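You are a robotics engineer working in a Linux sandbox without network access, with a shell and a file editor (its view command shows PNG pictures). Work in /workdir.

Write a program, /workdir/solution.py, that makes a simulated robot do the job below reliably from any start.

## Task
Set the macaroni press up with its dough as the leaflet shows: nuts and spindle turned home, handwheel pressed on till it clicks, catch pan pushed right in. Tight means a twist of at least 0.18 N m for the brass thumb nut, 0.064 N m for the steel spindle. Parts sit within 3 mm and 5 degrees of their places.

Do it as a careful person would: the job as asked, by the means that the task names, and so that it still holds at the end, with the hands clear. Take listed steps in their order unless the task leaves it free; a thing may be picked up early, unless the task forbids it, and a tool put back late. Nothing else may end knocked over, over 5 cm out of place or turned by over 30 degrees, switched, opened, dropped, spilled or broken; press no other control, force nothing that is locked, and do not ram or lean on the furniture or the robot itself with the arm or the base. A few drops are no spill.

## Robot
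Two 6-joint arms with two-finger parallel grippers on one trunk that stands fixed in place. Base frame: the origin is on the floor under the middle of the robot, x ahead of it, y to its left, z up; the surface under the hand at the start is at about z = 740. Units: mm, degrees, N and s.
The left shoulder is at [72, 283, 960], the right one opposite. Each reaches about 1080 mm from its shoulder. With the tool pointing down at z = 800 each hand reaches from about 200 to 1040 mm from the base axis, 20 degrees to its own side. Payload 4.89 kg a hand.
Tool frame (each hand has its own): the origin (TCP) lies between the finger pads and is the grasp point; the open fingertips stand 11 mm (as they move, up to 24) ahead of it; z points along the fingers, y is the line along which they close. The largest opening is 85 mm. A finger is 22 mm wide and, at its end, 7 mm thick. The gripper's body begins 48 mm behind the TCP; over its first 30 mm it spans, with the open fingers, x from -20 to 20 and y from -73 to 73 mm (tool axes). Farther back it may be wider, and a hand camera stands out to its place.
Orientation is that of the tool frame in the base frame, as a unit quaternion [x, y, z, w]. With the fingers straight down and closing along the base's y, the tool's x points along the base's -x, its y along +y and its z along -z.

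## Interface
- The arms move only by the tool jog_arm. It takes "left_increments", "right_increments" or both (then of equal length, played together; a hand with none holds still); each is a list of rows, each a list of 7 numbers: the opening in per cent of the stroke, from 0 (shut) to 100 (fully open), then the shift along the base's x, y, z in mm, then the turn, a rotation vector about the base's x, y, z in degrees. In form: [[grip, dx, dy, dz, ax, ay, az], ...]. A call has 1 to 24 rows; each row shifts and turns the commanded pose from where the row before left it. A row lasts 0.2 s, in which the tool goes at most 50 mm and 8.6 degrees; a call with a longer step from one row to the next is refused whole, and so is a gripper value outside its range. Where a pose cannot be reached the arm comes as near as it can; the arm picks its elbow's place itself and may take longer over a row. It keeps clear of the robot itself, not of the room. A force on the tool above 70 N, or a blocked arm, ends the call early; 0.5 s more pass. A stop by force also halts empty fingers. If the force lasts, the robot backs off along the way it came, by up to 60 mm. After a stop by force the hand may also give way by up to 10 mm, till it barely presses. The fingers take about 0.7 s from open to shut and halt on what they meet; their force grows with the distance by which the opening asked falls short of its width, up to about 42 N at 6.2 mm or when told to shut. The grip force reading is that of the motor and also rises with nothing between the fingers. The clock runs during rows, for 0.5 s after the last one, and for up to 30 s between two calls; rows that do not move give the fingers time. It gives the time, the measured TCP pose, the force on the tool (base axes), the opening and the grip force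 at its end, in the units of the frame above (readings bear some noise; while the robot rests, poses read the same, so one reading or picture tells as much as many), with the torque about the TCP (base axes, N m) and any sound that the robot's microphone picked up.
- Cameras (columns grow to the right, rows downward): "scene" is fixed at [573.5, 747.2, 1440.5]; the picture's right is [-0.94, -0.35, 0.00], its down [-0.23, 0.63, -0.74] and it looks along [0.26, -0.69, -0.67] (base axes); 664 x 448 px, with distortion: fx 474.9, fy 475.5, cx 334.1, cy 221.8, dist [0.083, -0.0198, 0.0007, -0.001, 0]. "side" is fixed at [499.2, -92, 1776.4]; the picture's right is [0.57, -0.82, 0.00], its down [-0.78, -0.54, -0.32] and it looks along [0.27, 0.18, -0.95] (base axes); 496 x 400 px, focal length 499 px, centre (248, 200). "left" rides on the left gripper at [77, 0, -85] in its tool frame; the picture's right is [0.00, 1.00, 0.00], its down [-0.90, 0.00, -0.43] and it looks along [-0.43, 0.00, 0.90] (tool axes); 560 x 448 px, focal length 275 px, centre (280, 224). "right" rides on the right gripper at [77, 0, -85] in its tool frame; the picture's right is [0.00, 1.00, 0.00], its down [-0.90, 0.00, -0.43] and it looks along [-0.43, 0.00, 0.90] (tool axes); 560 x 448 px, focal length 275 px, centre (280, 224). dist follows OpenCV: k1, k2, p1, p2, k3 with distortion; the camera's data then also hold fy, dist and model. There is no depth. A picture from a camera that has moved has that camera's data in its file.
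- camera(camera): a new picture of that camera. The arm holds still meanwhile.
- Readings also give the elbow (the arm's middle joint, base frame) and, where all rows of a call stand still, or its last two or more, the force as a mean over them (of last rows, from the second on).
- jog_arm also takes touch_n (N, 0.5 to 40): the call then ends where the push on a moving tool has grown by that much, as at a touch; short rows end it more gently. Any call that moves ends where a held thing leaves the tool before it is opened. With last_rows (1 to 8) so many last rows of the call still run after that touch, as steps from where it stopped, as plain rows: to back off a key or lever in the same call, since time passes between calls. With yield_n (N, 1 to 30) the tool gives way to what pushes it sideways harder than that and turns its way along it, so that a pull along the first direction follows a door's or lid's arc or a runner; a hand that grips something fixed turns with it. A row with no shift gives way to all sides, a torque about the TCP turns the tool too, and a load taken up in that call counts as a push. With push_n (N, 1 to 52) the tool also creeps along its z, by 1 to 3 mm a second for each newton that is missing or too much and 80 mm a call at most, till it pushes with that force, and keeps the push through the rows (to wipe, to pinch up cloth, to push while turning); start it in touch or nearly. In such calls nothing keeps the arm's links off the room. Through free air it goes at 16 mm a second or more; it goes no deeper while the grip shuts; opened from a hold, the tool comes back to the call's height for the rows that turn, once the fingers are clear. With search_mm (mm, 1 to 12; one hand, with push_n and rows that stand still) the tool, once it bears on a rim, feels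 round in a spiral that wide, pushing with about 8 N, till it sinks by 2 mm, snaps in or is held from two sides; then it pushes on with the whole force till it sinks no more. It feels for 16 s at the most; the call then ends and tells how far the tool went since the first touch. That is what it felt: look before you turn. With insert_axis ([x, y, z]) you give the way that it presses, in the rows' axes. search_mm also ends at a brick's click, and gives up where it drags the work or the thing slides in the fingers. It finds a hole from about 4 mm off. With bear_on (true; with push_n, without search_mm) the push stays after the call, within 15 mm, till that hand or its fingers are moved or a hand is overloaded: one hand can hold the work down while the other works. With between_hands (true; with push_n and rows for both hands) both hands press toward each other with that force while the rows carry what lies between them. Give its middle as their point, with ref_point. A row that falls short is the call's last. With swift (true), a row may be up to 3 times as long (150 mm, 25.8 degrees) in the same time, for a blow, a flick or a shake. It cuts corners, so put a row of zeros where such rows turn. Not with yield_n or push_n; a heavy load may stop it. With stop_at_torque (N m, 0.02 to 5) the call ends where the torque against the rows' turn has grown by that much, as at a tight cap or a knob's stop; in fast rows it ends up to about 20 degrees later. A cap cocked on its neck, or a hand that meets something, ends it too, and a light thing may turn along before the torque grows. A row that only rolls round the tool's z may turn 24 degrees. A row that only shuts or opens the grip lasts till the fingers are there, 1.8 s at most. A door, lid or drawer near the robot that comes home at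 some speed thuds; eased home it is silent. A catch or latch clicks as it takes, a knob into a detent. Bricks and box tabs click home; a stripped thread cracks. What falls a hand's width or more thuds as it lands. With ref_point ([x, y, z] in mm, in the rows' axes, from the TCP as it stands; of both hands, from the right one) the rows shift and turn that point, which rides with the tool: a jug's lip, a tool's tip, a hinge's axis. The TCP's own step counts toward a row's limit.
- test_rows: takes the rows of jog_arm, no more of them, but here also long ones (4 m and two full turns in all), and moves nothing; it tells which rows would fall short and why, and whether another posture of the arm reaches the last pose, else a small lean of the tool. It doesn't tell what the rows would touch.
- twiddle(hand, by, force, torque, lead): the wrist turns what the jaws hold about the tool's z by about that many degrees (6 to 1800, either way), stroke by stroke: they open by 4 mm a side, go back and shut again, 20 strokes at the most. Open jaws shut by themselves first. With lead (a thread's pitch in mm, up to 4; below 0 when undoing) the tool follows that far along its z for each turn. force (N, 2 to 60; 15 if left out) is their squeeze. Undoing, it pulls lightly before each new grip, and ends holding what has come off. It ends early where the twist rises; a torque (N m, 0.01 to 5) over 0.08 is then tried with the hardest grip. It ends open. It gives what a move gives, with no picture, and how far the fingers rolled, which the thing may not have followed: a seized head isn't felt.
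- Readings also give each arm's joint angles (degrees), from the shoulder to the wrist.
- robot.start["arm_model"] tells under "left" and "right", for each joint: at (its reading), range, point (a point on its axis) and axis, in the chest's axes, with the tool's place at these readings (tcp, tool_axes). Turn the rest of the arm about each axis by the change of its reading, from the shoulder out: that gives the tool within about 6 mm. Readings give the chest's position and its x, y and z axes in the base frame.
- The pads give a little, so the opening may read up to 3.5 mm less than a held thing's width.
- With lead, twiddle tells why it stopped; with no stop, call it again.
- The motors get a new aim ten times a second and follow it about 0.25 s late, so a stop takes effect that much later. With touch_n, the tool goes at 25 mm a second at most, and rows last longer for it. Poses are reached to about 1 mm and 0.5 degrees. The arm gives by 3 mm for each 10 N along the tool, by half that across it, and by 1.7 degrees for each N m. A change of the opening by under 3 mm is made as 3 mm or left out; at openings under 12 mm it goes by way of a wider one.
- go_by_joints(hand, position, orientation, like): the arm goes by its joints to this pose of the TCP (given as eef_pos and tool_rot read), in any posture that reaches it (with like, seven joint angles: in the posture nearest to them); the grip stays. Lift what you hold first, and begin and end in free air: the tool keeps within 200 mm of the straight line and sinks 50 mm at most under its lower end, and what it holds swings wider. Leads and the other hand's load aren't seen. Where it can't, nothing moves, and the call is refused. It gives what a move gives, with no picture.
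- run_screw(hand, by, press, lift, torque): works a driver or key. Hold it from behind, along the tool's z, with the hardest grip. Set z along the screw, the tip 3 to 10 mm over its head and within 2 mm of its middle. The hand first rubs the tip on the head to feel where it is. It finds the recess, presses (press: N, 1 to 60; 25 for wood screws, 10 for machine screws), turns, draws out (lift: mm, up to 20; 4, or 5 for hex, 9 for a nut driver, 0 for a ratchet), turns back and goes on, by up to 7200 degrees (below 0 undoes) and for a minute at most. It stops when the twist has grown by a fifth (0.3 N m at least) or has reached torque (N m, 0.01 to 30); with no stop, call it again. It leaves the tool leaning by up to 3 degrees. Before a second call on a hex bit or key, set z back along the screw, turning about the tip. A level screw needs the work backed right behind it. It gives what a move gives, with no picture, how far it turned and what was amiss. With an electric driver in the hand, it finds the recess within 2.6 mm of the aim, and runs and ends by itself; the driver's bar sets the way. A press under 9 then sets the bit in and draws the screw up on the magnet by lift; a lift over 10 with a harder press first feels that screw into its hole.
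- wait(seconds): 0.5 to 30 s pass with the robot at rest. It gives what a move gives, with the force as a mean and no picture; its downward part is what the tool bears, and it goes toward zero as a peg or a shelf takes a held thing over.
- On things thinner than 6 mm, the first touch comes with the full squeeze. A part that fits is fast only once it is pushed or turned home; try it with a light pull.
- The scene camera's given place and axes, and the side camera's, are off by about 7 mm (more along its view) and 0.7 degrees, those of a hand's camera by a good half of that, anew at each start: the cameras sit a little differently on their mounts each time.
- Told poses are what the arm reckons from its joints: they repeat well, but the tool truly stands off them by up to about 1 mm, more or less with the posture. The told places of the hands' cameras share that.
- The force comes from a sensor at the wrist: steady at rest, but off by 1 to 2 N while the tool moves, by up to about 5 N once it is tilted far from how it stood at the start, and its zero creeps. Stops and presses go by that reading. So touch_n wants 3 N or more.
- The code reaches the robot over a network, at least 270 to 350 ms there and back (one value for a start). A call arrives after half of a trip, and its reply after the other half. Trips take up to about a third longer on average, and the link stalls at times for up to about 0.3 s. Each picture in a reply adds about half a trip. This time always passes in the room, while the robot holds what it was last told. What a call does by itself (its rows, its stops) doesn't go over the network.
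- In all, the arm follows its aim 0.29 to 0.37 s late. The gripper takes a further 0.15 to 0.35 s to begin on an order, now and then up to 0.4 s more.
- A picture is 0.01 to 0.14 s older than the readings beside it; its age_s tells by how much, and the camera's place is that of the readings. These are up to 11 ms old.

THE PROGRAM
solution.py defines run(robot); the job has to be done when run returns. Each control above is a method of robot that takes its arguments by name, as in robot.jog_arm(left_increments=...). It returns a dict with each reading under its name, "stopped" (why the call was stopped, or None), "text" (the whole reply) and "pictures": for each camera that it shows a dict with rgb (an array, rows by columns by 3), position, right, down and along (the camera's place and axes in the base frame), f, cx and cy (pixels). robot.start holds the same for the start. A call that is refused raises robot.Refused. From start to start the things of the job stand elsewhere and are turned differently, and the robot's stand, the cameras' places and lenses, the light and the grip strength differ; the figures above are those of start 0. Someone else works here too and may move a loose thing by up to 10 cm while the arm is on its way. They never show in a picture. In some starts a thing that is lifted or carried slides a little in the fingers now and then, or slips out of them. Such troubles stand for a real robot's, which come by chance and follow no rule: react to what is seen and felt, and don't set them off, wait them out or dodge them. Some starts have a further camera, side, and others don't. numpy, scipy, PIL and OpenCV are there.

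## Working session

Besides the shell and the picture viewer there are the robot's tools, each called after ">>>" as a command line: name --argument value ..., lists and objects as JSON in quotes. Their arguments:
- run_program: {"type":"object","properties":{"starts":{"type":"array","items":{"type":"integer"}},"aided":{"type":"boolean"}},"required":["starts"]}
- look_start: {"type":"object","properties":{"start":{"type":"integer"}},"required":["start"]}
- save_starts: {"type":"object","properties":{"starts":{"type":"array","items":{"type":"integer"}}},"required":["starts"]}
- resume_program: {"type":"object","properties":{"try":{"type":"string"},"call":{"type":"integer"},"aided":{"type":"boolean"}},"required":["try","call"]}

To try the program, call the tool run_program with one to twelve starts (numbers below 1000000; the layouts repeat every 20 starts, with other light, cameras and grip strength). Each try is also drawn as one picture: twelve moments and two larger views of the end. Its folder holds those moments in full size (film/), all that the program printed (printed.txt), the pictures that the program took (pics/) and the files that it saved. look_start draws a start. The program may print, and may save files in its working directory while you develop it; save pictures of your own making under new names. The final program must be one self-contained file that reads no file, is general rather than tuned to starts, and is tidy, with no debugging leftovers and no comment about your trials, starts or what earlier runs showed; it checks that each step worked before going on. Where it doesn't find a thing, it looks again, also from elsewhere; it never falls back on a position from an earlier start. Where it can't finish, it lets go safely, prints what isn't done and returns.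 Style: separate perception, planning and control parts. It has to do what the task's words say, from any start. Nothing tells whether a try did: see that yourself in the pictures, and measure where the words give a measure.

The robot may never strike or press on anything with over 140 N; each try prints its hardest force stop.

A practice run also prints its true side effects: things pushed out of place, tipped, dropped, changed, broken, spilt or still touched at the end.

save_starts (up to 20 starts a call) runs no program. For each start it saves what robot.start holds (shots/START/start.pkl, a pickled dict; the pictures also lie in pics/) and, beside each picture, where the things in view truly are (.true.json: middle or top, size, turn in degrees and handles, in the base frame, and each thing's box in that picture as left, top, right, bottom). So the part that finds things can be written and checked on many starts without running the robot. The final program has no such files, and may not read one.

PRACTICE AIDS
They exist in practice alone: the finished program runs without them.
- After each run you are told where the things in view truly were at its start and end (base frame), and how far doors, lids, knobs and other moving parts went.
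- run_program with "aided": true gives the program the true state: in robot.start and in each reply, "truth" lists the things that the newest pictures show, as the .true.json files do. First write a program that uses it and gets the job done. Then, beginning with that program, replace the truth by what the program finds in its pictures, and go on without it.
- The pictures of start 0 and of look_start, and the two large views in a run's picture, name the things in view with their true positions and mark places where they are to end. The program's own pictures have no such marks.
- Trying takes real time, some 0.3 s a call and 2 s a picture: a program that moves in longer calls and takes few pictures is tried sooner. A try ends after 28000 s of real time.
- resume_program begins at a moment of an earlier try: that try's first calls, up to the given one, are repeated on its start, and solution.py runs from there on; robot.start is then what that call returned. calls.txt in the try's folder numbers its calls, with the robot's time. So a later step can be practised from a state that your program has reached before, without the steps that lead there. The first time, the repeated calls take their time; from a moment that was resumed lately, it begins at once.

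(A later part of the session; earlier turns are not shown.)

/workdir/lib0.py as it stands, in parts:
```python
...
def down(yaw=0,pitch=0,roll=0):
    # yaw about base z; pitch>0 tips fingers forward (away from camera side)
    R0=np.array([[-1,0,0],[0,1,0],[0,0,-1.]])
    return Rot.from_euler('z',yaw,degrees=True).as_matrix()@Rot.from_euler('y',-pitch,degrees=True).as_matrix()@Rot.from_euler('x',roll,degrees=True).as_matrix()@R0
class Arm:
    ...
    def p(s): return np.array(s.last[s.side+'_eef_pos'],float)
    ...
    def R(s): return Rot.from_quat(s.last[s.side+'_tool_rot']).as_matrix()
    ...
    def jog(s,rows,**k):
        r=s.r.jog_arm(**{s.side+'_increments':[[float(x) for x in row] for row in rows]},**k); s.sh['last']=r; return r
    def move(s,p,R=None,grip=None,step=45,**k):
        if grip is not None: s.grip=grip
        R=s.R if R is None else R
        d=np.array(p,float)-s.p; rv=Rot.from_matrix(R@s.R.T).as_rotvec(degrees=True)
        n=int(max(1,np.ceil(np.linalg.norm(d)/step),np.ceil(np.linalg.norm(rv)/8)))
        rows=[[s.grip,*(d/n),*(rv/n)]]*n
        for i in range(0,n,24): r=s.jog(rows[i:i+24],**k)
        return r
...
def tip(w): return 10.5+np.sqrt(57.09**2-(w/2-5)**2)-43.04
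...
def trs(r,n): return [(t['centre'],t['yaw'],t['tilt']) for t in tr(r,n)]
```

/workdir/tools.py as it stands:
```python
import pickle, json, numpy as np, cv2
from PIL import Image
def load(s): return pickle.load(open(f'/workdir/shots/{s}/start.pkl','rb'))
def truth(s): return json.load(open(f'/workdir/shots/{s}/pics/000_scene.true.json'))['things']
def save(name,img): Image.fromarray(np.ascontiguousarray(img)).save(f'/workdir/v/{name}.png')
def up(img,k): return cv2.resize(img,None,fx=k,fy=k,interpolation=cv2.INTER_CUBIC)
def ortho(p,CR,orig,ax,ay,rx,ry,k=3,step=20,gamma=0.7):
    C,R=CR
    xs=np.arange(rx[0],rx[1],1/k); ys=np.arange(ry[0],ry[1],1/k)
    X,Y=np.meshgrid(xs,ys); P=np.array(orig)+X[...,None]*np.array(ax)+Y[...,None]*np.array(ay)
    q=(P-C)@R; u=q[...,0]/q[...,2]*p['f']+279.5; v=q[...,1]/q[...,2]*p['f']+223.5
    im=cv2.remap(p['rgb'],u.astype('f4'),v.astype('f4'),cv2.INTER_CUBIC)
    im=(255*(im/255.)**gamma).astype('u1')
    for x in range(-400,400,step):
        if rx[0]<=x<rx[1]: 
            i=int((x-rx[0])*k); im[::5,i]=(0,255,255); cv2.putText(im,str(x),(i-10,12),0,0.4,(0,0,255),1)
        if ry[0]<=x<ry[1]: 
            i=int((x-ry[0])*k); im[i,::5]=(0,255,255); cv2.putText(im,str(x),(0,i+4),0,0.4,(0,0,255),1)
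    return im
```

>>> run_program --starts '[13]' --aided true

```text
start 13: the program crashed; ended at 9 s after 7 calls; force stops 0; side effects: none; picture: runs/005_start13/film.png
truly, at the start (base frame, mm): red press stand middle [621.0, 33.0, 837.0], turned -168.0 degrees; brass macaroni die middle [547.0, 230.0, 757.0], turned -92.0 degrees; steel barrel middle [739.0, 226.0, 786.0], turned -64.0 degrees; pasta dough middle [531.0, 323.0, 776.0], turned -17.0 degrees; white plunger middle [622.0, 212.0, 763.0], turned 29.0 degrees; red press bridge middle [550.0, -210.0, 756.0], turned -90.0 degrees; steel catch pan middle [667.0, 352.0, 759.0], turned -133.0 degrees; brass thumb nut middle [637.0, -181.0, 757.0], turned 2.0 degrees; brass thumb nut middle [610.0, -340.0, 748.0], turned 52.0 degrees; steel spindle middle [720.0, -265.0, 792.0], turned -90.0 degrees; black handwheel middle [689.0, -116.0, 762.0], turned 76.0 degrees; fittings board middle [640.0, -210.0, 759.0], turned -90.0 degrees; dough board middle [629.0, 272.0, 744.0], turned -92.0 degrees; press leaflet middle [908.0, 208.0, 873.0], turned -93.0 degrees; blue t-shirt middle [647.0, 605.0, 784.0], its own corners (two of the hem, then the upper outer ends) [[759.0, 608.0, 743.0], [645.0, 605.0, 741.0], [747.0, 676.0, 741.0], [723.0, 545.0, 741.0]], the middle of its top edge [524.0, 636.0, 743.0], 12% lying open; red napkin middle [619.0, -508.0, 758.0], its own corners [[614.0, -593.0, 741.0], [533.0, -475.0, 741.0], [562.0, -463.0, 741.0], [719.0, -475.0, 741.0]], 29% lying open
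truly, at the end (base frame, mm): red press stand middle [621.0, 33.0, 837.0], turned -168.0 degrees; brass macaroni die middle [547.0, 230.0, 757.0], turned -92.0 degrees; steel barrel middle [739.0, 226.0, 786.0], turned -64.0 degrees; pasta dough middle [531.0, 323.0, 776.0], turned -17.0 degrees; white plunger middle [622.0, 212.0, 763.0], turned 29.0 degrees; red press bridge middle [550.0, -210.0, 756.0], turned -90.0 degrees; steel catch pan middle [667.0, 352.0, 759.0], turned -133.0 degrees; brass thumb nut middle [637.0, -181.0, 757.0], turned 2.0 degrees; brass thumb nut middle [610.0, -340.0, 748.0], turned 52.0 degrees; steel spindle middle [720.0, -265.0, 792.0], turned -90.0 degrees; black handwheel middle [689.0, -116.0, 762.0], turned 76.0 degrees; press leaflet middle [908.0, 208.0, 873.0], turned -93.0 degrees; fittings board middle [640.0, -210.0, 759.0], turned -90.0 degrees; dough board middle [629.0, 272.0, 744.0], turned -92.0 degrees; blue t-shirt middle [647.0, 605.0, 784.0], its own corners (two of the hem, then the upper outer ends) [[759.0, 608.0, 743.0], [645.0, 605.0, 741.0], [747.0, 676.0, 741.0], [723.0, 545.0, 741.0]], the middle of its top edge [524.0, 636.0, 743.0], 12% lying open; red napkin middle [619.0, -508.0, 758.0], its own corners [[614.0, -593.0, 741.0], [533.0, -475.0, 741.0], [562.0, -463.0, 741.0], [719.0, -475.0, 741.0]], 29% lying open
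[ 641.   323.8 1095. ]
jog            t=1.2 p=[ 641.1  323.3 1005. ] F=[-0.1 -0.1  0.6] M=[0.02, 0.0, 0.0] w=85.0 ff=0.1 {'stopped': None}
[  0.1  -0.5 -90. ]
[  0.3  -0.3 -90. ]
[  0.3  -0.3 -90. ]
jog            t=5.8 p=[ 731.5  323.3 1005.5] F=[-0.7  0.3 -0.1] M=[-0.05, -0.1, 0.0] w=85.0 ff=0.1 {'stopped': None}
[ 90.5  -0.5 -89.5]
[ 90.2   0.1 -90. ]
[ 90.2   0.2 -90. ]
Traceback (most recent call last):
  File "solution.py", line 49, in run
    brief(L,L.jog([[100,*(np.array(d)/2),0,0,0]]*2),'jog'); print((L.p-p0).round(1))
            ~~~~~^^^^^^^^^^^^^^^^^^^^^^^^^^^^^^^^^^
  File "solution.py", line 22, in jog
    r=s.r.jog_arm(**{s.side+'_increments':[[float(x) for x in row] for row in rows]},**k); s.sh['last']=r; return r
Refused: row 1 steps farther than a row can; nothing moved
```

```bash
cd /workdir; sed -i 's|(np.array(d)/2),0,0,0\]\]\*2|(np.array(d)/3),0,0,0]]*3|' explore4.py; cat lib0.py explore4.py > solution.py
```

```text
(no output)
```

>>> run_program --starts '[13]' --aided true

```text
start 13: the program ran to its end; ended at 109 s after 74 calls; force stops 0; side effects: none; picture: runs/006_start13/film.png
truly, at the start (base frame, mm): red press stand middle [621.0, 33.0, 837.0], turned -168.0 degrees; brass macaroni die middle [547.0, 230.0, 757.0], turned -92.0 degrees; steel barrel middle [739.0, 226.0, 786.0], turned -64.0 degrees; pasta dough middle [531.0, 323.0, 776.0], turned -17.0 degrees; white plunger middle [622.0, 212.0, 763.0], turned 29.0 degrees; red press bridge middle [550.0, -210.0, 756.0], turned -90.0 degrees; steel catch pan middle [667.0, 352.0, 759.0], turned -133.0 degrees; brass thumb nut middle [637.0, -181.0, 757.0], turned 2.0 degrees; brass thumb nut middle [610.0, -340.0, 748.0], turned 52.0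 degrees; steel spindle middle [720.0, -265.0, 792.0], turned -90.0 degrees; black handwheel middle [689.0, -116.0, 762.0], turned 76.0 degrees; fittings board middle [640.0, -210.0, 759.0], turned -90.0 degrees; dough board middle [629.0, 272.0, 744.0], turned -92.0 degrees; press leaflet middle [908.0, 208.0, 873.0], turned -93.0 degrees; blue t-shirt middle [647.0, 605.0, 784.0], its own corners (two of the hem, then the upper outer ends) [[759.0, 608.0, 743.0], [645.0, 605.0, 741.0], [747.0, 676.0, 741.0], [723.0, 545.0, 741.0]], the middle of its top edge [524.0, 636.0, 743.0], 12% lying open; red napkin middle [619.0, -508.0, 758.0], its own corners [[614.0, -593.0, 741.0], [533.0, -475.0, 741.0], [562.0, -463.0, 741.0], [719.0, -475.0, 741.0]], 29% lying open
truly, at the end (base frame, mm): red press stand middle [621.0, 33.0, 837.0], turned -168.0 degrees; brass macaroni die middle [625.0, 13.0, 814.0], turned -126.0 degrees; steel barrel middle [625.0, 13.0, 847.0], turned -97.0 degrees; pasta dough middle [531.0, 323.0, 776.0], turned -17.0 degrees; white plunger middle [622.0, 212.0, 763.0], turned 29.0 degrees; red press bridge middle [550.0, -210.0, 756.0], turned -90.0 degrees; steel catch pan middle [667.0, 352.0, 759.0], turned -133.0 degrees; brass thumb nut middle [637.0, -181.0, 757.0], turned 2.0 degrees; brass thumb nut middle [610.0, -340.0, 748.0], turned 52.0 degrees; steel spindle middle [720.0, -265.0, 792.0], turned -90.0 degrees; black handwheel middle [689.0, -116.0, 762.0], turned 76.0 degrees; dough board middle [629.0, 272.0, 744.0], turned -92.0 degrees; fittings board middle [640.0, -210.0, 759.0], turned -90.0 degrees; press leaflet middle [908.0, 208.0, 873.0], turned -93.0 degrees; red napkin middle [619.0, -508.0, 758.0], its own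 corners [[614.0, -593.0, 741.0], [533.0, -475.0, 741.0], [562.0, -463.0, 741.0], [719.0, -475.0, 741.0]], 29% lying open; blue t-shirt middle [647.0, 605.0, 784.0], its own corners (two of the hem, then the upper outer ends) [[759.0, 608.0, 743.0], [645.0, 605.0, 741.0], [747.0, 676.0, 741.0], [723.0, 545.0, 741.0]], the middle of its top edge [524.0, 636.0, 743.0], 12% lying open
.2 230.  776.3] F=[-1.   0.3  0.6] M=[-0.05, -0.07, -0.01] w=51.1 ff=30.2 {'stopped': None}
shut           t=41.0 p=[547.2 230.  776.3] F=[0.  0.3 0.1] M=[-0.11, -0.05, -0.03] w=51.1 ff=30.9 {'stopped': None}
lift           t=42.5 p=[546.9 230.1 816.5] F=[-0.3  0.3 -2.3] M=[-0.05, -0.03, -0.01] w=51.1 ff=30.4 {'stopped': None}
[([547.0, 230.0, 991.0], -92.0, 0)]
[([626.0, 14.0, 834.0], -125.0, 0)]
touch          t=58.9 p=[625.2  13.9 835. ] F=[-0.1  0.5 -2.7] M=[-0.07, -0.02, 0.01] w=51.1 ff=30.9 {'stopped': "stopped in row 11 (left hand): the force on the tool changed by as much as was asked; the commanded pose now lies on the row's line, as far along as the tool got", 'stopped in row 11 (left hand)': "the force on the tool changed by as much as was asked; the commanded pose now lies on the row's line, as far along as the tool got"}
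bottom at 67.6531575909471
rest           t=60.5 p=[625.2  13.9 835.1] F=[-0.1  0.4 -2.6] M=[-0.05, -0.01, 0.0] w=51.1 ff=30.1 {'stopped': None}
[([625.0, 13.0, 816.0], -125.0, 0)]
open           t=62.5 p=[625.2  13.9 835.2] F=[ 0.1 -0.1 -0.2] M=[0.01, 0.01, -0.01] w=65.5 ff=0.1 {'stopped': None}
[([625.0, 13.0, 814.0], -126.0, 0)]
at barrel      t=77.8 p=[739.3 225.3 818.4] F=[-0.2  0.9 -0.1] M=[-0.14, -0.01, -0.01] w=80.3 ff=0.1 {'stopped': None}
shut           t=80.2 p=[739.3 225.2 818.4] F=[0.2 0.9 2.4] M=[-0.09, -0.02, 0.01] w=60.1 ff=30.3 {'stopped': None}
shut           t=81.7 p=[739.3 225.2 818.4] F=[ 0.5 -0.2  2. ] M=[0.05, -0.12, -0.04] w=60.1 ff=30.4 {'stopped': None}
lift           t=83.2 p=[738.6 226.8 856.7] F=[ 0.2  0.5 -4. ] M=[-0.06, 0.02, -0.02] w=60.1 ff=31.5 {'stopped': None}
[([739.0, 226.0, 978.0], -64.0, 0)]
[([625.0, 13.0, 867.0], -97.0, 0)]
touch          t=98.9 p=[624.7  13.6 879.2] F=[ 0.   0.4 -2.9] M=[-0.05, 0.02, 0.0] w=60.1 ff=31.1 {'stopped': "stopped in row 12 (left hand): the force on the tool changed by as much as was asked; the commanded pose now lies on the row's line, as far along as the tool got", 'stopped in row 12 (left hand)': "the force on the tool changed by as much as was asked; the commanded pose now lies on the row's line, as far along as the tool got"}
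bottom at 69.91487847067481
rest           t=100.5 p=[624.7  13.6 879.3] F=[ 0.   0.3 -3.2] M=[-0.05, 0.0, 0.0] w=60.1 ff=31.0 {'stopped': None}
[([625.0, 13.0, 848.0], -97.0, 0)]
open           t=102.6 p=[624.7  13.6 879.3] F=[-0.1  0.3  0. ] M=[-0.04, -0.01, 0.0] w=72.5 ff=0.1 {'stopped': None}
[([625.0, 13.0, 847.0], -97.0, 0)]
```

```bash
cd /workdir; ls; head -22 runs/006_start13/printed.txt | cut -c1-200; python3 -c "
from tools import *
o=pickle.load(open('runs/006_start13/ex.pkl','rb')); print(list(o))
t=[cv2.resize(o[n]['rgb'],None,fx=0.85,fy=0.85,interpolation=cv2.INTER_AREA) for n in ['die_held','die_over','die_near','die_done','barrel_held','barrel_over','barrel_near','barrel_done']]
save('a',np.vstack([np.hstack(t[:4]),np.hstack(t[4:])]))
"
```

```text
cal4_left.npy
cal4_right.npy
calib_off.py
explore1.py
explore2.py
explore3.py
explore4.py
lib0.py
pics
runs
shots
solution.py
start0
tools.py
v
[ 641.   323.8 1095. ]
jog            t=1.4 p=[ 640.7  323.  1004.7] F=[ 0.4 -0.3  0.5] M=[0.04, 0.06, 0.0] w=85.0 ff=0.1 {'stopped': None}
[ -0.3  -0.8 -90.3]
[ -0.2  -0.7 -90.1]
[ -0.2  -0.7 -90.1]
jog            t=6.3 p=[ 730.9  323.2 1005.6] F=[-0.3  0.2 -0.3] M=[-0.04, -0.03, 0.0] w=85.0 ff=0.1 {'stopped': None}
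[ 89.9  -0.6 -89.4]
[ 90.2  -0.4 -90.3]
[ 90.2  -0.4 -90.3]
jog            t=11.2 p=[ 640.9  324.  1094.6] F=[ 0.7  0.  -0.5] M=[0.01, 0.12, 0.0] w=85.0 ff=0.0 {'stopped': None}
[-0.1  0.2 -0.4]
[ 0.  -0.1 -0.2]
[ 0.  -0.1 -0.2]
[ -0.3  -0.7 -90.3]
[ 89.8  -0.7 -89.7]
[-0.1 -0.4 -0.2]
[-0.1 -0.2 -0.3]
[-0.1 -0.3 -0.2]
[ 0.6  0.3 -0.3]
[ 0.7  0.3 -0.3]
[ 0.7  0.3 -0.3]
yaw -33.0 [625.15823382  13.43704799]
['die_pre', 'die_held', 'die_over', 'die_near', 'die_in', 'die_done', 'barrel_pre', 'barrel_held', 'barrel_over', 'barrel_near', 'barrel_in', 'barrel_done']
```

View /workdir/v/a.png

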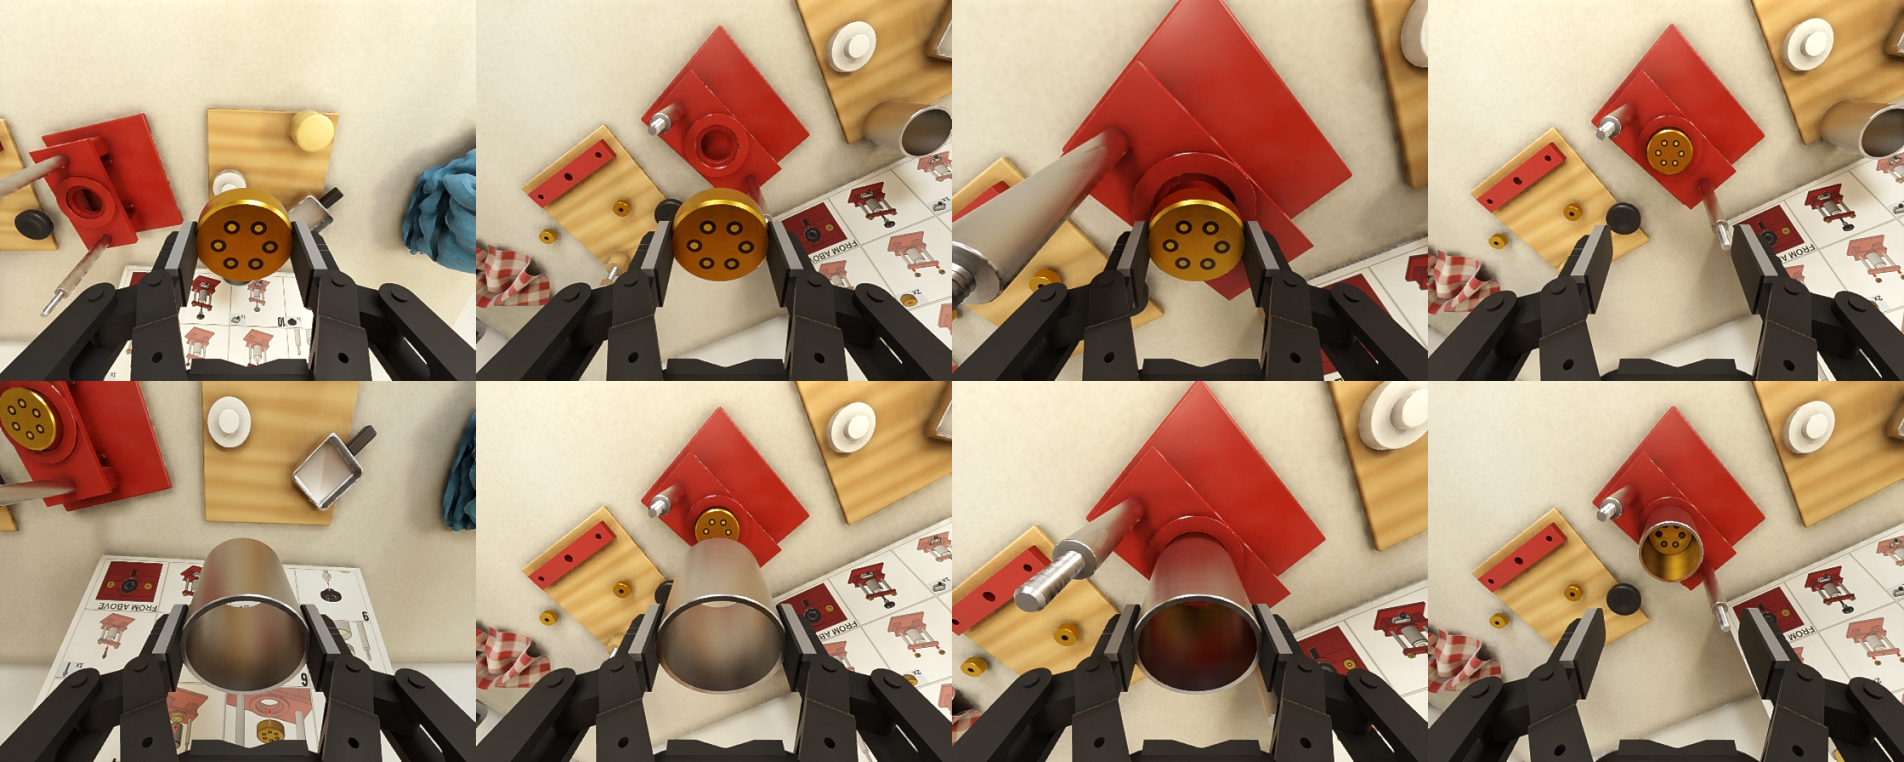

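```bash
cd /workdir; cat > common.py <<'EOF'
def brief(a,r,tag=''):
    extra={k:v for k,v in r.items() if not k.startswith(('left_','right_','chest','left joints','right joints','stopped ')) and k not in('text','truth','pictures','time_s') and v is not None}
    print(f"{tag:9s} t={r.get('time_s')} p={a.p} F={a.F} M={r[a.side+'_moment']} w={a.w} ff={r[a.side+'_finger_force']} j6={r[a.side+'_joint angles'][6]}",str(extra)[:400])
def setup(robot):
    global sh,L,Rr,T,out,O,sy,yaw,X,Y,NUTS
    sh={'last':robot.start}
    if 'left_eef_pos' not in robot.start: sh['last']=robot.wait(seconds=0.5)
    L=Arm(robot,'left',sh); Rr=Arm(robot,'right',sh)
    tt=robot.camera(camera='scene')['truth']
    T={t['name'].split()[-1]:t for t in tt}; NUTS=[t for t in tt if t['name'].endswith('nut')]
    out={}
    sy=T['stand']['yaw']; a=np.radians(sy); X=np.array([np.cos(a),np.sin(a)]); Y=np.array([-np.sin(a),np.cos(a)]); O=np.array(T['stand']['centre'][:2])+20*Y
    yaw=min([(sy+45+90*k+180)%360-180 for k in range(4)],key=abs)
def shot(a,name):
    c=a.shot(); out[name]=dict(c['pictures'][a.side],p=a.p,R=a.R,side=a.side,w=a.w,truth=c['truth']); pickle.dump(out,open('ex.pkl','wb')); return c
Z=lambda a,n=2:[[a.grip,0,0,0,0,0,0]]*n
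def go(a,p,R=None,**k):
    a.move(p,R,**k); a.jog(Z(a)); r=a.move(p,R,**k); return r
def pick(a,t,w,tipz,grip=0,yaw=0,H=1010):
    name=t['name'].split()[-1]
    c=t['centre']; a.move([*c[:2],max(a.p[2],980)],down(yaw),grip=min(100,(w+20)/.85)); z=tipz+tip(w)
    go(a,[*c[:2],z+60],down(yaw)); shot(a,name+'_pre')
    go(a,[*c[:2],z],down(yaw),step=15)
    for g in np.atleast_1d(grip):
        a.grip=g; a.jog(Z(a,1)); brief(a,a.jog(Z(a,3)),'shut')
    brief(a,a.move([*c[:2],z+50],step=15),'lift'); a.move([*c[:2],H])
    print(trs(shot(a,name+'_held'),name))
    return z-(c[2]-t['size'][2]/2)
def lower(a,name,h,seat,yaw,xy=None,gap=15,H=1010,n=None):
    xy=O if xy is None else xy
    go(a,[*xy,H],down(yaw)); shot(a,name+'_over')
    go(a,[*xy,seat+h+gap],down(yaw),step=25); print(trs(shot(a,name+'_near'),name))
    r=a.jog([[a.grip,0,0,-2,0,0,0]]*(n or int(gap/2+4)),touch_n=5); brief(a,r,'touch'); print('bottom at',a.p[2]-h-740)
    print(trs(shot(a,name+'_in'),name))
def release(a,name,w,H=1010):
    a.grip=min(100,w/.85); brief(a,a.jog(Z(a,1)),'open')
    a.move([*a.p[:2],H],step=25); a.jog(Z(a)); print(trs(shot(a,name+'_done'),name))
EOF
cat > explore5.py <<'EOF'
def run(robot):
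    setup(robot)
    h=pick(L,T['dough'],44,804-14,grip=[47/.85,43/.85,40/.85])
    lower(L,'dough',h,886-41,yaw,n=7); release(L,'dough',56)
    h=pick(L,T['plunger'],24,778-11); lower(L,'plunger',h,877,yaw); release(L,'plunger',40)
    L.move([560,300,1020],down())
    by=min([(T['bridge']['yaw']+180*k+180)%360-180 for k in range(2)],key=abs); ty=min([(sy+180*k+180)%360-180 for k in range(2)],key=abs)
    h=pick(Rr,T['bridge'],30,751,yaw=by); lower(Rr,'bridge',h,907,ty,gap=35); release(Rr,'bridge',45)
    for k,n in enumerate(NUTS[:1]):
        h=pick(Rr,n,28,n['foot_top_z'][0]+4); lower(Rr,'nut',h,921,0,xy=O+65*X*(1-2*k),gap=22)
        brief(Rr,Rr.jog(Z(Rr,3),push_n=5),'push'); print(trs(sh['last'],'nut'))
        for i in range(3):
            r=robot.twiddle(hand='right',by=1800,lead=1.25,torque=0.3); sh['last']=r; brief(Rr,r,'twiddle'); print(r['text'][-500:]); print(trs(shot(Rr,'tw%d'%i),'nut'))
EOF
cat lib0.py common.py explore5.py > solution.py
```

```text
(no output)
```

>>> resume_program --try "runs/006_start13" --call 74 --aided true

```text
start 13: the program ran to its end; ended at 438 s after 117 calls; force stops 0; side effects: none; picture: runs/007_start13/film.png
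truly, at the start (base frame, mm): red press stand middle [621.0, 33.0, 837.0], turned -168.0 degrees; brass macaroni die middle [547.0, 230.0, 757.0], turned -92.0 degrees; steel barrel middle [739.0, 226.0, 786.0], turned -64.0 degrees; pasta dough middle [531.0, 323.0, 776.0], turned -17.0 degrees; white plunger middle [622.0, 212.0, 763.0], turned 29.0 degrees; red press bridge middle [550.0, -210.0, 756.0], turned -90.0 degrees; steel catch pan middle [667.0, 352.0, 759.0], turned -133.0 degrees; brass thumb nut middle [637.0, -181.0, 757.0], turned 2.0 degrees; brass thumb nut middle [610.0, -340.0, 748.0], turned 52.0 degrees; steel spindle middle [720.0, -265.0, 792.0], turned -90.0 degrees; black handwheel middle [689.0, -116.0, 762.0], turned 76.0 degrees; fittings board middle [640.0, -210.0, 759.0], turned -90.0 degrees; dough board middle [629.0, 272.0, 744.0], turned -92.0 degrees; press leaflet middle [908.0, 208.0, 873.0], turned -93.0 degrees; blue t-shirt middle [647.0, 605.0, 784.0], its own corners (two of the hem, then the upper outer ends) [[759.0, 608.0, 743.0], [645.0, 605.0, 741.0], [747.0, 676.0, 741.0], [723.0, 545.0, 741.0]], the middle of its top edge [524.0, 636.0, 743.0], 12% lying open; red napkin middle [619.0, -508.0, 758.0], its own corners [[614.0, -593.0, 741.0], [533.0, -475.0, 741.0], [562.0, -463.0, 741.0], [719.0, -475.0, 741.0]], 29% lying open
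truly, at the end (base frame, mm): red press stand middle [621.0, 33.0, 837.0], turned -168.0 degrees; brass macaroni die middle [625.0, 13.0, 814.0], turned -126.0 degrees; steel barrel middle [625.0, 13.0, 847.0], turned -97.0 degrees; pasta dough middle [622.0, 14.0, 849.0], turned -49.0 degrees; white plunger middle [625.0, 13.0, 891.0], turned -6.0 degrees; red press bridge middle [625.0, 13.0, 915.0], turned 12.0 degrees; steel catch pan middle [667.0, 352.0, 759.0], turned -133.0 degrees; brass thumb nut middle [562.0, 0.0, 930.0], turned -20.0 degrees; brass thumb nut middle [610.0, -340.0, 748.0], turned 52.0 degrees; steel spindle middle [720.0, -265.0, 792.0], turned -90.0 degrees; black handwheel middle [689.0, -116.0, 762.0], turned 76.0 degrees; dough board middle [629.0, 272.0, 744.0], turned -92.0 degrees; fittings board middle [640.0, -210.0, 759.0], turned -90.0 degrees; blue t-shirt middle [647.0, 605.0, 784.0], its own corners (two of the hem, then the upper outer ends) [[759.0, 608.0, 743.0], [645.0, 605.0, 741.0], [747.0, 676.0, 741.0], [723.0, 545.0, 741.0]], the middle of its top edge [524.0, 636.0, 743.0], 12% lying open; press leaflet middle [908.0, 208.0, 873.0], turned -93.0 degrees
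38694126672
[([562.0, 0.0, 937.0], 1.0, 0), ([610.0, -340.0, 748.0], 52.0, 0)]
push      t=270.7 p=[561.8   0.  957.7] F=[-0.8  0.3  4.9] M=[-0.19, -0.01, 0.0] w=28.1 ff=30.7 j6=28.2 {}
[([562.0, 0.0, 937.0], 1.0, 0), ([610.0, -340.0, 748.0], 52.0, 0)]
twiddle   t=335.8 p=[5.620e+02 3.000e-01 9.542e+02] F=[-0.4  0.9  1. ] M=[-0.14, -0.04, 0.0] w=42.1 ff=0.0 j6=148.1 {'fingers rolled': 1020.0, 'strokes': 7}
bow: [82.8, 414.0, 1384.0]
right_eef_pos: [562.0, 0.3, 954.2]
right_tool_rot: [0.865, 0.501, 0.005, 0.006]
right_contact_force: [-0.4, 0.9, 1.0]
right_mean force: [-0.36, 0.78, 0.98]
right_moment: [-0.14, -0.04, 0.0]
right_gripper_width: 42.1
right_finger_force: 0.0
right_joint angles: [28.4, 24.6, 0.0, 88.1, 113.4, 90.6, 148.1]
right_elbow: [212.0, -330.1, 1345.9]
chest position: [-0.1, 0.2, 960.2]
chest axes: [[1.0, 0.0, 0.0], [0.0, 1.0, 0.0], [0.0, 0.0, 1.0]]
fingers rolled: 1020.0
strokes: 7
[([562.0, 0.0, 934.0], 62.0, 0), ([610.0, -340.0, 748.0], 52.0, 0)]
twiddle   t=399.9 p=[ 5.618e+02 -2.000e-01  9.518e+02] F=[-0.4  0.5  0.3] M=[-0.08, -0.03, 0.0] w=42.1 ff=0.1 j6=147.8 {'fingers rolled': 900.0, 'strokes': 6}
ow: [82.8, 414.0, 1384.0]
right_eef_pos: [561.8, -0.2, 951.8]
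right_tool_rot: [0.865, 0.502, -0.002, -0.002]
right_contact_force: [-0.4, 0.5, 0.3]
right_mean force: [-0.5, 0.55, 0.39]
right_moment: [-0.08, -0.03, 0.0]
right_gripper_width: 42.1
right_finger_force: 0.1
right_joint angles: [28.0, 25.0, 0.0, 87.7, 112.4, 89.8, 147.8]
right_elbow: [214.8, -330.0, 1345.0]
chest position: [-0.1, 0.2, 960.2]
chest axes: [[1.0, 0.0, 0.0], [0.0, 1.0, 0.0], [0.0, 0.0, 1.0]]
fingers rolled: 900.0
strokes: 6
[([562.0, 0.0, 931.0], -116.0, 0), ([610.0, -340.0, 748.0], 52.0, 0)]
twiddle   t=437.5 p=[5.624e+02 4.000e-01 9.510e+02] F=[-0.2  0.7  1. ] M=[-0.11, -0.03, 0.0] w=42.5 ff=0.0 j6=24.1 {'stopped': 'the twist at the wrist rose to the torque asked for', 'fingers rolled': 267.0, 'strokes': 4}
1.0]
right_tool_rot: [-0.036, 0.999, 0.0, 0.001]
right_contact_force: [-0.2, 0.7, 1.0]
right_mean force: [-0.49, 0.86, 0.8]
right_moment: [-0.11, -0.03, 0.0]
right_gripper_width: 42.5
right_finger_force: 0.0
right_joint angles: [28.1, 25.0, 0.0, 87.9, 112.9, 90.0, 24.1]
right_elbow: [215.1, -329.3, 1344.9]
chest position: [-0.1, 0.2, 960.2]
chest axes: [[1.0, 0.0, 0.0], [0.0, 1.0, 0.0], [0.0, 0.0, 1.0]]
fingers rolled: 267.0
strokes: 4
stopped: the twist at the wrist rose to the torque asked for
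[([562.0, 0.0, 930.0], -20.0, 0), ([610.0, -340.0, 748.0], 52.0, 0)]
```

```bash
cd /workdir; head -30 runs/007_start13/printed.txt | cut -c1-190; tail -3 runs/007_start13/calls.txt; python3 -c "
from tools import *
o=pickle.load(open('runs/007_start13/ex.pkl','rb')); print(list(o))
t=[cv2.resize(o[n]['rgb'][:380,90:470],None,fx=1,fy=1,interpolation=cv2.INTER_AREA) for n in ['dough_over','dough_in','dough_done','plunger_over','plunger_done','bridge_over','bridge_near','nut_over','nut_near','tw2']]
save('a',np.vstack([np.hstack(t[:5]),np.hstack(t[5:])]))
"
```

```text
shut      t=123.9 p=[531.6 323.8 811.4] F=[-0.2  0.2  0.4] M=[-0.05, -0.02, -0.01] w=47.6 ff=0.2 j6=-4.9 {}
shut      t=127.9 p=[531.6 323.7 811.6] F=[-0.1  0.1  0.5] M=[-0.02, -0.04, -0.01] w=43.7 ff=1.5 j6=-4.9 {}
shut      t=131.1 p=[531.5 323.7 811.7] F=[-0.1  0.3  0.8] M=[-0.03, -0.02, -0.01] w=41.7 ff=3.2 j6=-4.9 {}
lift      t=132.8 p=[531.  322.9 861.8] F=[-0.4  0.1 -1.1] M=[-0.01, -0.06, -0.01] w=41.7 ff=2.7 j6=-4.8 {}
[([530.0, 323.0, 975.0], -17.0, 0)]
[([625.0, 14.0, 888.0], -49.0, 0)]
touch     t=148.3 p=[625.4  13.2 909.9] F=[ 0.1  0.6 -0.7] M=[-0.09, 0.01, -0.01] w=41.7 ff=3.3 j6=-8.0 {}
bottom at 106.43983394520706
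[([625.0, 14.0, 875.0], -49.0, 0)]
open      t=150.3 p=[625.5  13.1 910.2] F=[0.2 0.5 0.2] M=[-0.07, 0.03, -0.01] w=56.6 ff=0.0 j6=-8.0 {}
[([622.0, 14.0, 849.0], -49.0, 0)]
shut      t=168.7 p=[621.4 211.9 791.3] F=[-0.1  0.7 -0.2] M=[-0.11, -0.02, -0.01] w=23.8 ff=30.7 j6=7.8 {}
lift      t=170.4 p=[622.6 211.8 841.7] F=[ 0.2  0.1 -1.2] M=[-0.02, 0.03, -0.03] w=23.8 ff=31.1 j6=7.8 {}
[([622.0, 212.0, 982.0], 29.0, 0)]
[([625.0, 14.0, 900.0], -5.0, 0)]
touch     t=184.6 p=[624.9  13.7 925.7] F=[ 0.2  0.5 -0.4] M=[-0.06, 0.03, -0.02] w=22.6 ff=31.2 j6=-8.5 {'stopped': "stopped in row 6 (left hand): the force on the tool changed by as much a
bottom at 143.08077215492608
[([625.0, 13.0, 891.0], -5.0, 0)]
open      t=186.8 p=[624.8  13.7 926. ] F=[ 0.5  0.6 -0.1] M=[-0.08, 0.06, -0.01] w=40.2 ff=0.0 j6=-8.5 {}
[([625.0, 13.0, 891.0], -5.0, 0)]
shut      t=209.4 p=[ 549.9 -210.   774.7] F=[-0.2  0.4  1.3] M=[-0.16, 0.03, -0.01] w=30.0 ff=30.5 j6=98.4 {}
lift      t=211.2 p=[ 549.5 -210.1  824.8] F=[ 0.5  0.4 -2.9] M=[-0.06, 0.07, -0.01] w=30.0 ff=30.9 j6=98.4 {}
[([550.0, -210.0, 991.0], -90.0, 0)]
[([625.0, 13.0, 948.0], 12.0, 0)]
touch     t=229.9 p=[625.7  13.3 933.8] F=[ 0.1  0.8 -2.1] M=[-0.11, -0.01, 0.02] w=30.0 ff=30.7 j6=14.8 {'stopped': "stopped in row 20 (right hand): the force on the tool changed by as much
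bottom at 168.13263304512475
[([626.0, 13.0, 915.0], 12.0, 0)]
open      t=231.9 p=[625.   12.9 933.8] F=[0.5 0.8 0.6] M=[-0.13, 0.08, 0.01] w=44.9 ff=0.1 j6=14.3 {}
[([625.0, 13.0, 915.0], 12.0, 0)]
shut      t=252.2 p=[ 637.1 -180.6  777. ] F=[0.1 1.1 1.4] M=[-0.14, 0.02, -0.01] w=28.1 ff=30.8 j6=9.8 {}
189 400.3 s camera
190 437.5 s twiddle
191 437.9 s camera
['dough_pre', 'dough_held', 'dough_over', 'dough_near', 'dough_in', 'dough_done', 'plunger_pre', 'plunger_held', 'plunger_over', 'plunger_near', 'plunger_in', 'plunger_done', 'bridge_pre', 'bridge_held', 'bridge_over', 'bridge_near', 'bridge_in', 'bridge_done', 'nut_pre', 'nut_held', 'nut_over', 'nut_near', 'nut_in', 'tw0', 'tw1', 'tw2']
```

View /workdir/v/a.png

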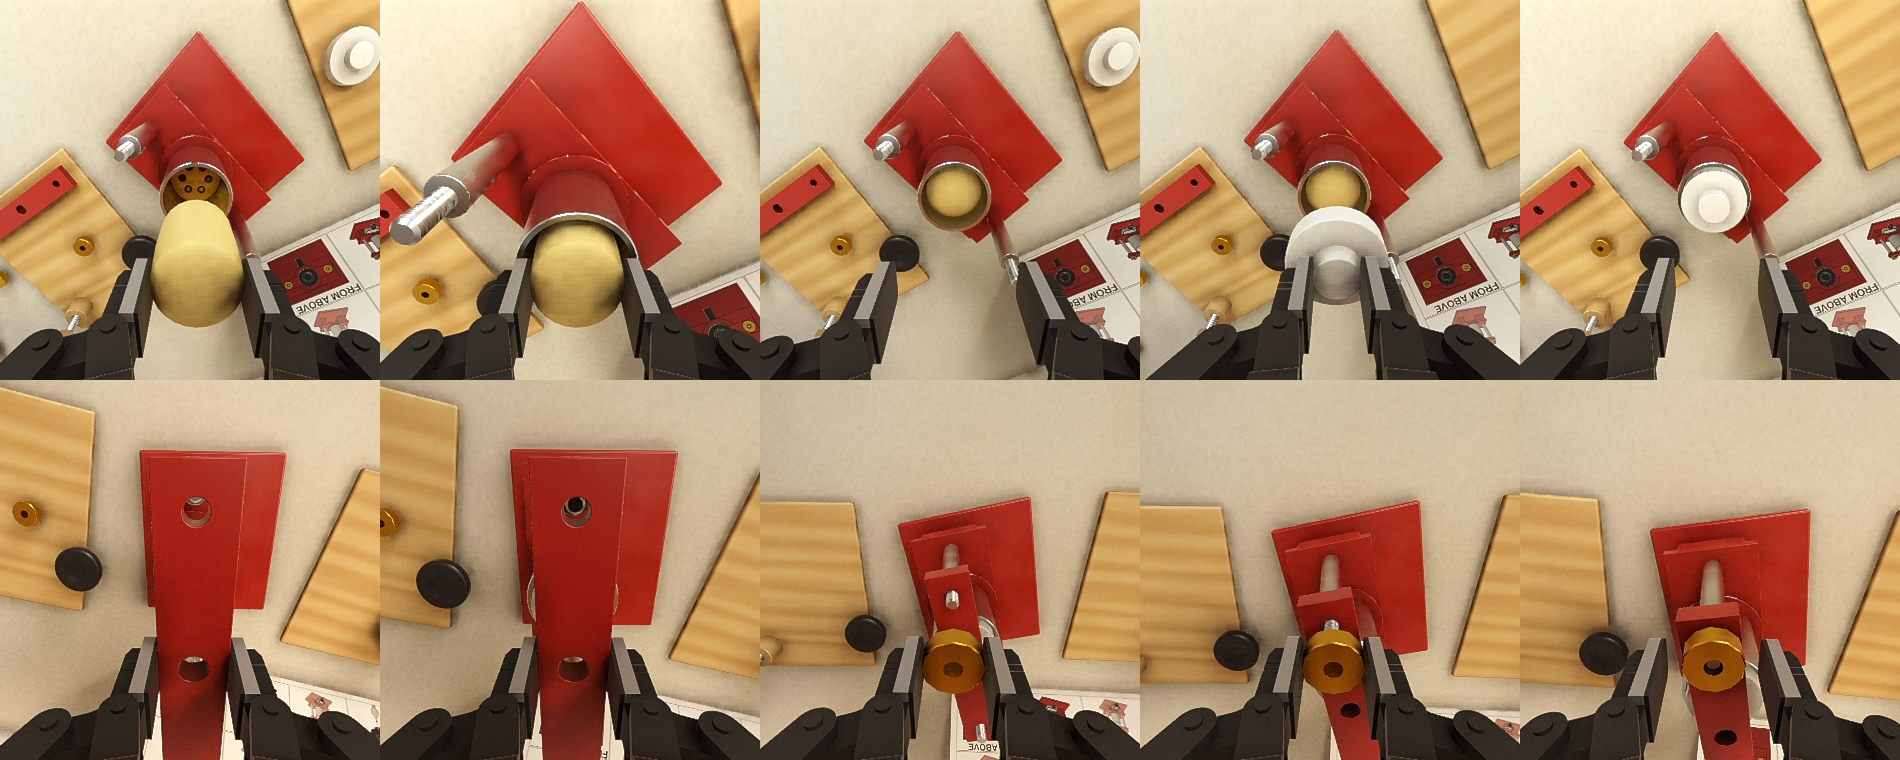

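```bash
cd /workdir; ls -l --time-style=full-iso explore4.py explore5.py solution.py runs/006_start13/{ex.pkl,printed.txt,film.png} runs/007_start13/{ex.pkl,printed.txt,film.png}; sed -n 31,36p runs/007_start13/printed.txt | cut -c1-150
cat >> lib0.py <<'EOF'
import time
class Timed:
    def __init__(s,r): s.r=r; s.start=r.start; s.log=[]
    def __getattr__(s,n):
        f=getattr(s.r,n)
        if n=='Refused': return f
        def g(**k):
            t=time.time(); r=f(**k); s.log.append((n,time.time()-t)); return r
        return g
    def report(s):
        for n in set(x[0] for x in s.log):
            v=[x[1] for x in s.log if x[0]==n]; print(n,len(v),'real',round(sum(v),1))
EOF
cat > explore6.py <<'EOF'
def run(robot):
    robot=Timed(robot)
    setup(robot)
    a=Rr; a.grip=50
    a.move([*a.p[:2],1010])
    n=[t for t in NUTS if t['centre'][2]<800][0]
    h=pick(a,n,28,n['foot_top_z'][0]+4); xy=O-65*X; lower(a,'nut',h,929,-150+0*yaw,xy=xy,gap=12)
    brief(a,a.jog(Z(a,3),push_n=5),'push')
    # own strokes with stop_at_torque
    for i in range(9):
        r=a.jog([[0,0,0,-1.25*20/360,0,0,-20]]*15 if False else [[0,0,0,-1.25*20/360,0,0,20*(1 if False else -1)]]*0+[[0,0,0,0,0,0,0]]) if False else None
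        j=sh['last']['right_joint angles'][6]
        back=j+160
        a.grip=38/.85; a.jog(Z(a,1)); m=int(np.ceil(back/23)); a.jog([[a.grip,0,0,0,0,0,back/m]]*m); a.grip=0; a.jog(Z(a,1))
        r=a.jog([[0,0,0,-1.25*20/360,0,0,-20]]*16,stop_at_torque=0.25); brief(a,r,'turn'); print(trs(r,'nut'))
        if r['stopped']: break
    brief(a,a.jog(Z(a,3)),'hold'); release(a,'nut',42)
    s=T['spindle']
    h=pick(a,s,21,836-27,yaw=0,H=1040); lower(a,'spindle',h,920,0,gap=12,H=1045)
    brief(a,a.jog(Z(a,3),push_n=5),'push'); print(trs(sh['last'],'spindle'))
    robot.report()
EOF
cat lib0.py common.py explore6.py > solution.py
```

```text
-rw-r--r-- 1 agent agent     2455 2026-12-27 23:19:43.568552930 +0000 explore4.py
-rw-r--r-- 1 agent agent      932 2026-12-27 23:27:08.804493977 +0000 explore5.py
-rw-r--r-- 1 agent agent  9068858 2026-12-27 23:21:34.577667009 +0000 runs/006_start13/ex.pkl
-rw-r--r-- 1 agent agent  1542260 1970-01-01 00:00:00.000000000 +0000 runs/006_start13/film.png
-rw-r--r-- 1 agent agent     3375 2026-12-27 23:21:34.577667009 +0000 runs/006_start13/printed.txt
-rw-r--r-- 1 agent agent 19649356 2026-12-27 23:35:30.740437729 +0000 runs/007_start13/ex.pkl
-rw-r--r-- 1 agent agent  1562817 1970-01-01 00:00:00.000000000 +0000 runs/007_start13/film.png
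-rw-r--r-- 1 agent agent     5506 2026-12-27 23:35:30.740437729 +0000 runs/007_start13/printed.txt
-rw-r--r-- 1 agent agent     5305 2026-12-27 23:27:08.806531688 +0000 solution.py
lift      t=254.0 p=[ 636.9 -180.9  826.5] F=[ 0.1  0.7 -0.4] M=[-0.11, 0.02, -0.01] w=28.1 ff=30.2 j6=9.8 {}
[([636.0, -181.0, 991.0], 2.0, 0), ([610.0, -340.0, 748.0], 52.0, 0)]
[([562.0, 1.0, 951.0], 1.0, 1), ([610.0, -340.0, 748.0], 52.0, 0)]
touch     t=268.6 p=[561.8   0.  957.7] F=[0.1 0.5 1.7] M=[-0.16, -0.01, 0.0] w=28.1 ff=31.6 j6=28.2 {'stopped': "stopped in row 9 (right hand): the f
bottom at 189.8638694126672
[([562.0, 0.0, 937.0], 1.0, 0), ([610.0, -340.0, 748.0], 52.0, 0)]
```

```bash
cd /workdir; cat > explore6.py <<'EOF'
def strokes(robot,a,name,pitch,torque,wopen,n=12):
    for i in range(n):
        back=sh['last'][a.side+'_joint angles'][6]+160
        a.grip=wopen/.85; m=int(np.ceil(back/23.5)); ax=-a.R[:,2]
        a.jog(Z(a,1)+[[a.grip,0,0,0,*(ax*back/m)]]*m+Z(a,1)+[[0,0,0,0,0,0,0]]); a.grip=0; brief(a,sh['last'],'regrip')
        r=a.jog([[0,0,0,-pitch*20/360,*(-ax*20)]]*16,stop_at_torque=torque); brief(a,r,'turn'); print(trs(r,name))
        if r['stopped']: break
    brief(a,a.jog(Z(a,3)),'hold')
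def run(robot):
    robot=Timed(robot)
    setup(robot)
    a=Rr; a.grip=50
    a.move([*a.p[:2],1010])
    n=[t for t in NUTS if t['centre'][2]<800][0]
    h=pick(a,n,28,n['foot_top_z'][0]+4); xy=O-65*X; lower(a,'nut',h,929,0,xy=xy,gap=12)
    brief(a,a.jog(Z(a,3),push_n=5),'push')
    brief(a,a.jog([[0,0,0,0,0,0,-20]]*7,push_n=4),'start'); print(trs(sh['last'],'nut'))
    strokes(robot,a,'nut',1.25,0.25,38)
    release(a,'nut',42)
    s=T['spindle']
    h=pick(a,s,21,836-27,yaw=0,H=1040); lower(a,'spindle',h,920,0,gap=12,H=1045)
    brief(a,a.jog(Z(a,3),push_n=5),'push'); print(trs(sh['last'],'spindle'))
    brief(a,a.jog([[0,0,0,0,0,0,-20]]*7,push_n=4),'start'); print(trs(sh['last'],'spindle'))
    robot.report()
EOF
cat lib0.py common.py explore6.py > solution.py
```

```text
(no output)
```

>>> resume_program --try "runs/007_start13" --call 191 --aided true

```text
start 13: the program crashed; ended at 552 s after 46 calls; force stops 0; side effects: none; picture: runs/008_start13/film.png
truly, at the start (base frame, mm): red press stand middle [621.0, 33.0, 837.0], turned -168.0 degrees; brass macaroni die middle [547.0, 230.0, 757.0], turned -92.0 degrees; steel barrel middle [739.0, 226.0, 786.0], turned -64.0 degrees; pasta dough middle [531.0, 323.0, 776.0], turned -17.0 degrees; white plunger middle [622.0, 212.0, 763.0], turned 29.0 degrees; red press bridge middle [550.0, -210.0, 756.0], turned -90.0 degrees; steel catch pan middle [667.0, 352.0, 759.0], turned -133.0 degrees; brass thumb nut middle [637.0, -181.0, 757.0], turned 2.0 degrees; brass thumb nut middle [610.0, -340.0, 748.0], turned 52.0 degrees; steel spindle middle [720.0, -265.0, 792.0], turned -90.0 degrees; black handwheel middle [689.0, -116.0, 762.0], turned 76.0 degrees; fittings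 board middle [640.0, -210.0, 759.0], turned -90.0 degrees; dough board middle [629.0, 272.0, 744.0], turned -92.0 degrees; press leaflet middle [908.0, 208.0, 873.0], turned -93.0 degrees; blue t-shirt middle [647.0, 605.0, 784.0], its own corners (two of the hem, then the upper outer ends) [[759.0, 608.0, 743.0], [645.0, 605.0, 741.0], [747.0, 676.0, 741.0], [723.0, 545.0, 741.0]], the middle of its top edge [524.0, 636.0, 743.0], 12% lying open; red napkin middle [619.0, -508.0, 758.0], its own corners [[614.0, -593.0, 741.0], [533.0, -475.0, 741.0], [562.0, -463.0, 741.0], [719.0, -475.0, 741.0]], 29% lying open
truly, at the end (base frame, mm): red press stand middle [621.0, 33.0, 837.0], turned -168.0 degrees; brass macaroni die middle [625.0, 13.0, 814.0], turned -126.0 degrees; steel barrel middle [625.0, 13.0, 847.0], turned -97.0 degrees; pasta dough middle [622.0, 15.0, 849.0], turned -49.0 degrees; white plunger middle [625.0, 211.0, 763.0], turned 31.0 degrees; red press bridge middle [549.0, -210.0, 756.0], turned -89.0 degrees; steel catch pan middle [667.0, 352.0, 759.0], turned -133.0 degrees; brass thumb nut middle [562.0, 0.0, 930.0], turned 3.0 degrees; brass thumb nut middle [687.0, 26.0, 930.0], turned -95.0 degrees; steel spindle middle [720.0, -265.0, 792.0], turned -90.0 degrees; black handwheel middle [689.0, -116.0, 762.0], turned 76.0 degrees; dough board middle [629.0, 272.0, 744.0], turned -92.0 degrees; press leaflet middle [908.0, 208.0, 873.0], turned -93.0 degrees; fittings board middle [640.0, -210.0, 759.0], turned -90.0 degrees; blue t-shirt middle [647.0, 605.0, 784.0], its own corners (two of the hem, then the upper outer ends) [[759.0, 608.0, 743.0], [645.0, 605.0, 741.0], [747.0, 676.0, 741.0], [723.0, 545.0, 741.0]], the middle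 of its top edge [524.0, 636.0, 743.0], 12% lying open
3.0, 0), ([687.0, 26.0, 936.0], -57.0, 0)]
regrip    t=492.1 p=[689.2  26.3 959.6] F=[-0.6  0.1  0.8] M=[-0.16, -0.09, -0.01] w=26.1 ff=29.9 j6=-159.9 {}
turn      t=496.3 p=[688.6  27.4 958.5] F=[-0.7  2.9  3.4] M=[0.08, -0.01, 0.03] w=26.1 ff=30.5 j6=160.0 {}
[([562.0, 0.0, 930.0], 3.0, 0), ([687.0, 26.0, 935.0], -22.0, 0)]
regrip    t=501.9 p=[689.   26.4 957.9] F=[ 0.2 -1.7  1.6] M=[-0.16, -0.05, 0.01] w=26.1 ff=31.3 j6=-160.1 {}
turn      t=506.0 p=[688.7  27.4 956.7] F=[0.1 2.9 2.9] M=[-0.11, -0.05, 0.03] w=26.1 ff=31.0 j6=159.8 {}
[([562.0, 0.0, 930.0], 3.0, 0), ([687.0, 26.0, 934.0], 24.0, 0)]
regrip    t=511.6 p=[688.9  26.2 956.3] F=[ 0.1 -0.2  1.8] M=[-0.19, -0.06, 0.02] w=26.1 ff=30.6 j6=-160.0 {}
turn      t=515.8 p=[688.2  26.9 955.1] F=[-0.9  3.4  3.6] M=[-0.15, -0.01, 0.03] w=26.1 ff=30.5 j6=160.0 {}
[([562.0, 0.0, 930.0], 3.0, 0), ([687.0, 26.0, 933.0], 68.0, 0)]
regrip    t=521.4 p=[688.6  26.3 955. ] F=[ 0.4 -0.8  1.6] M=[-0.19, -0.03, 0.02] w=26.1 ff=30.6 j6=-160.0 {}
turn      t=525.6 p=[688.1  26.9 953.9] F=[-3.2 -1.4  3.9] M=[-0.09, -0.03, 0.02] w=26.1 ff=31.4 j6=160.3 {}
[([562.0, 0.0, 930.0], 3.0, 0), ([687.0, 26.0, 932.0], 113.0, 0)]
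regrip    t=531.6 p=[689.   26.3 953.3] F=[ 0.4 -1.5  1.6] M=[-0.11, -0.06, 0.02] w=26.1 ff=30.6 j6=-160.3 {}
turn      t=535.7 p=[688.8  27.3 952.1] F=[-0.9  2.7  2.9] M=[-0.04, -0.03, 0.03] w=26.1 ff=30.5 j6=159.7 {}
[([562.0, 0.0, 930.0], 3.0, 0), ([687.0, 26.0, 931.0], 159.0, 0)]
regrip    t=541.3 p=[688.9  26.4 951.3] F=[ 0.3 -1.6  1.3] M=[-0.14, -0.05, 0.0] w=26.1 ff=30.2 j6=-160.2 {}
turn      t=545.1 p=[686.9  27.5 950.4] F=[-1.2  0.9  1.2] M=[-0.1, 0.02, 0.05] w=26.5 ff=30.6 j6=100.8 {'stopped': 'stopped in row 15 (right hand): the torque grew by the amount asked; the commanded pose is now the measured one'}
[([562.0, 0.0, 930.0], 3.0, 0), ([687.0, 26.0, 930.0], -95.0, 0)]
hold      t=546.6 p=[686.9  27.5 950.4] F=[-1.4  2.4  1. ] M=[-0.08, 0.0, 0.07] w=26.5 ff=30.3 j6=100.8 {}
open      t=548.2 p=[687.1  27.2 950.4] F=[-0.5  0.8  1.2] M=[-0.12, -0.07, -0.01] w=42.5 ff=0.0 j6=100.8 {}
[([562.0, 0.0, 930.0], 3.0, 0), ([687.0, 26.0, 930.0], -95.0, 0)]
Traceback (most recent call last):
  File "solution.py", line 107, in run
    s=T['spindle']
      ~^^^^^^^^^^^
KeyError: 'spindle'
```

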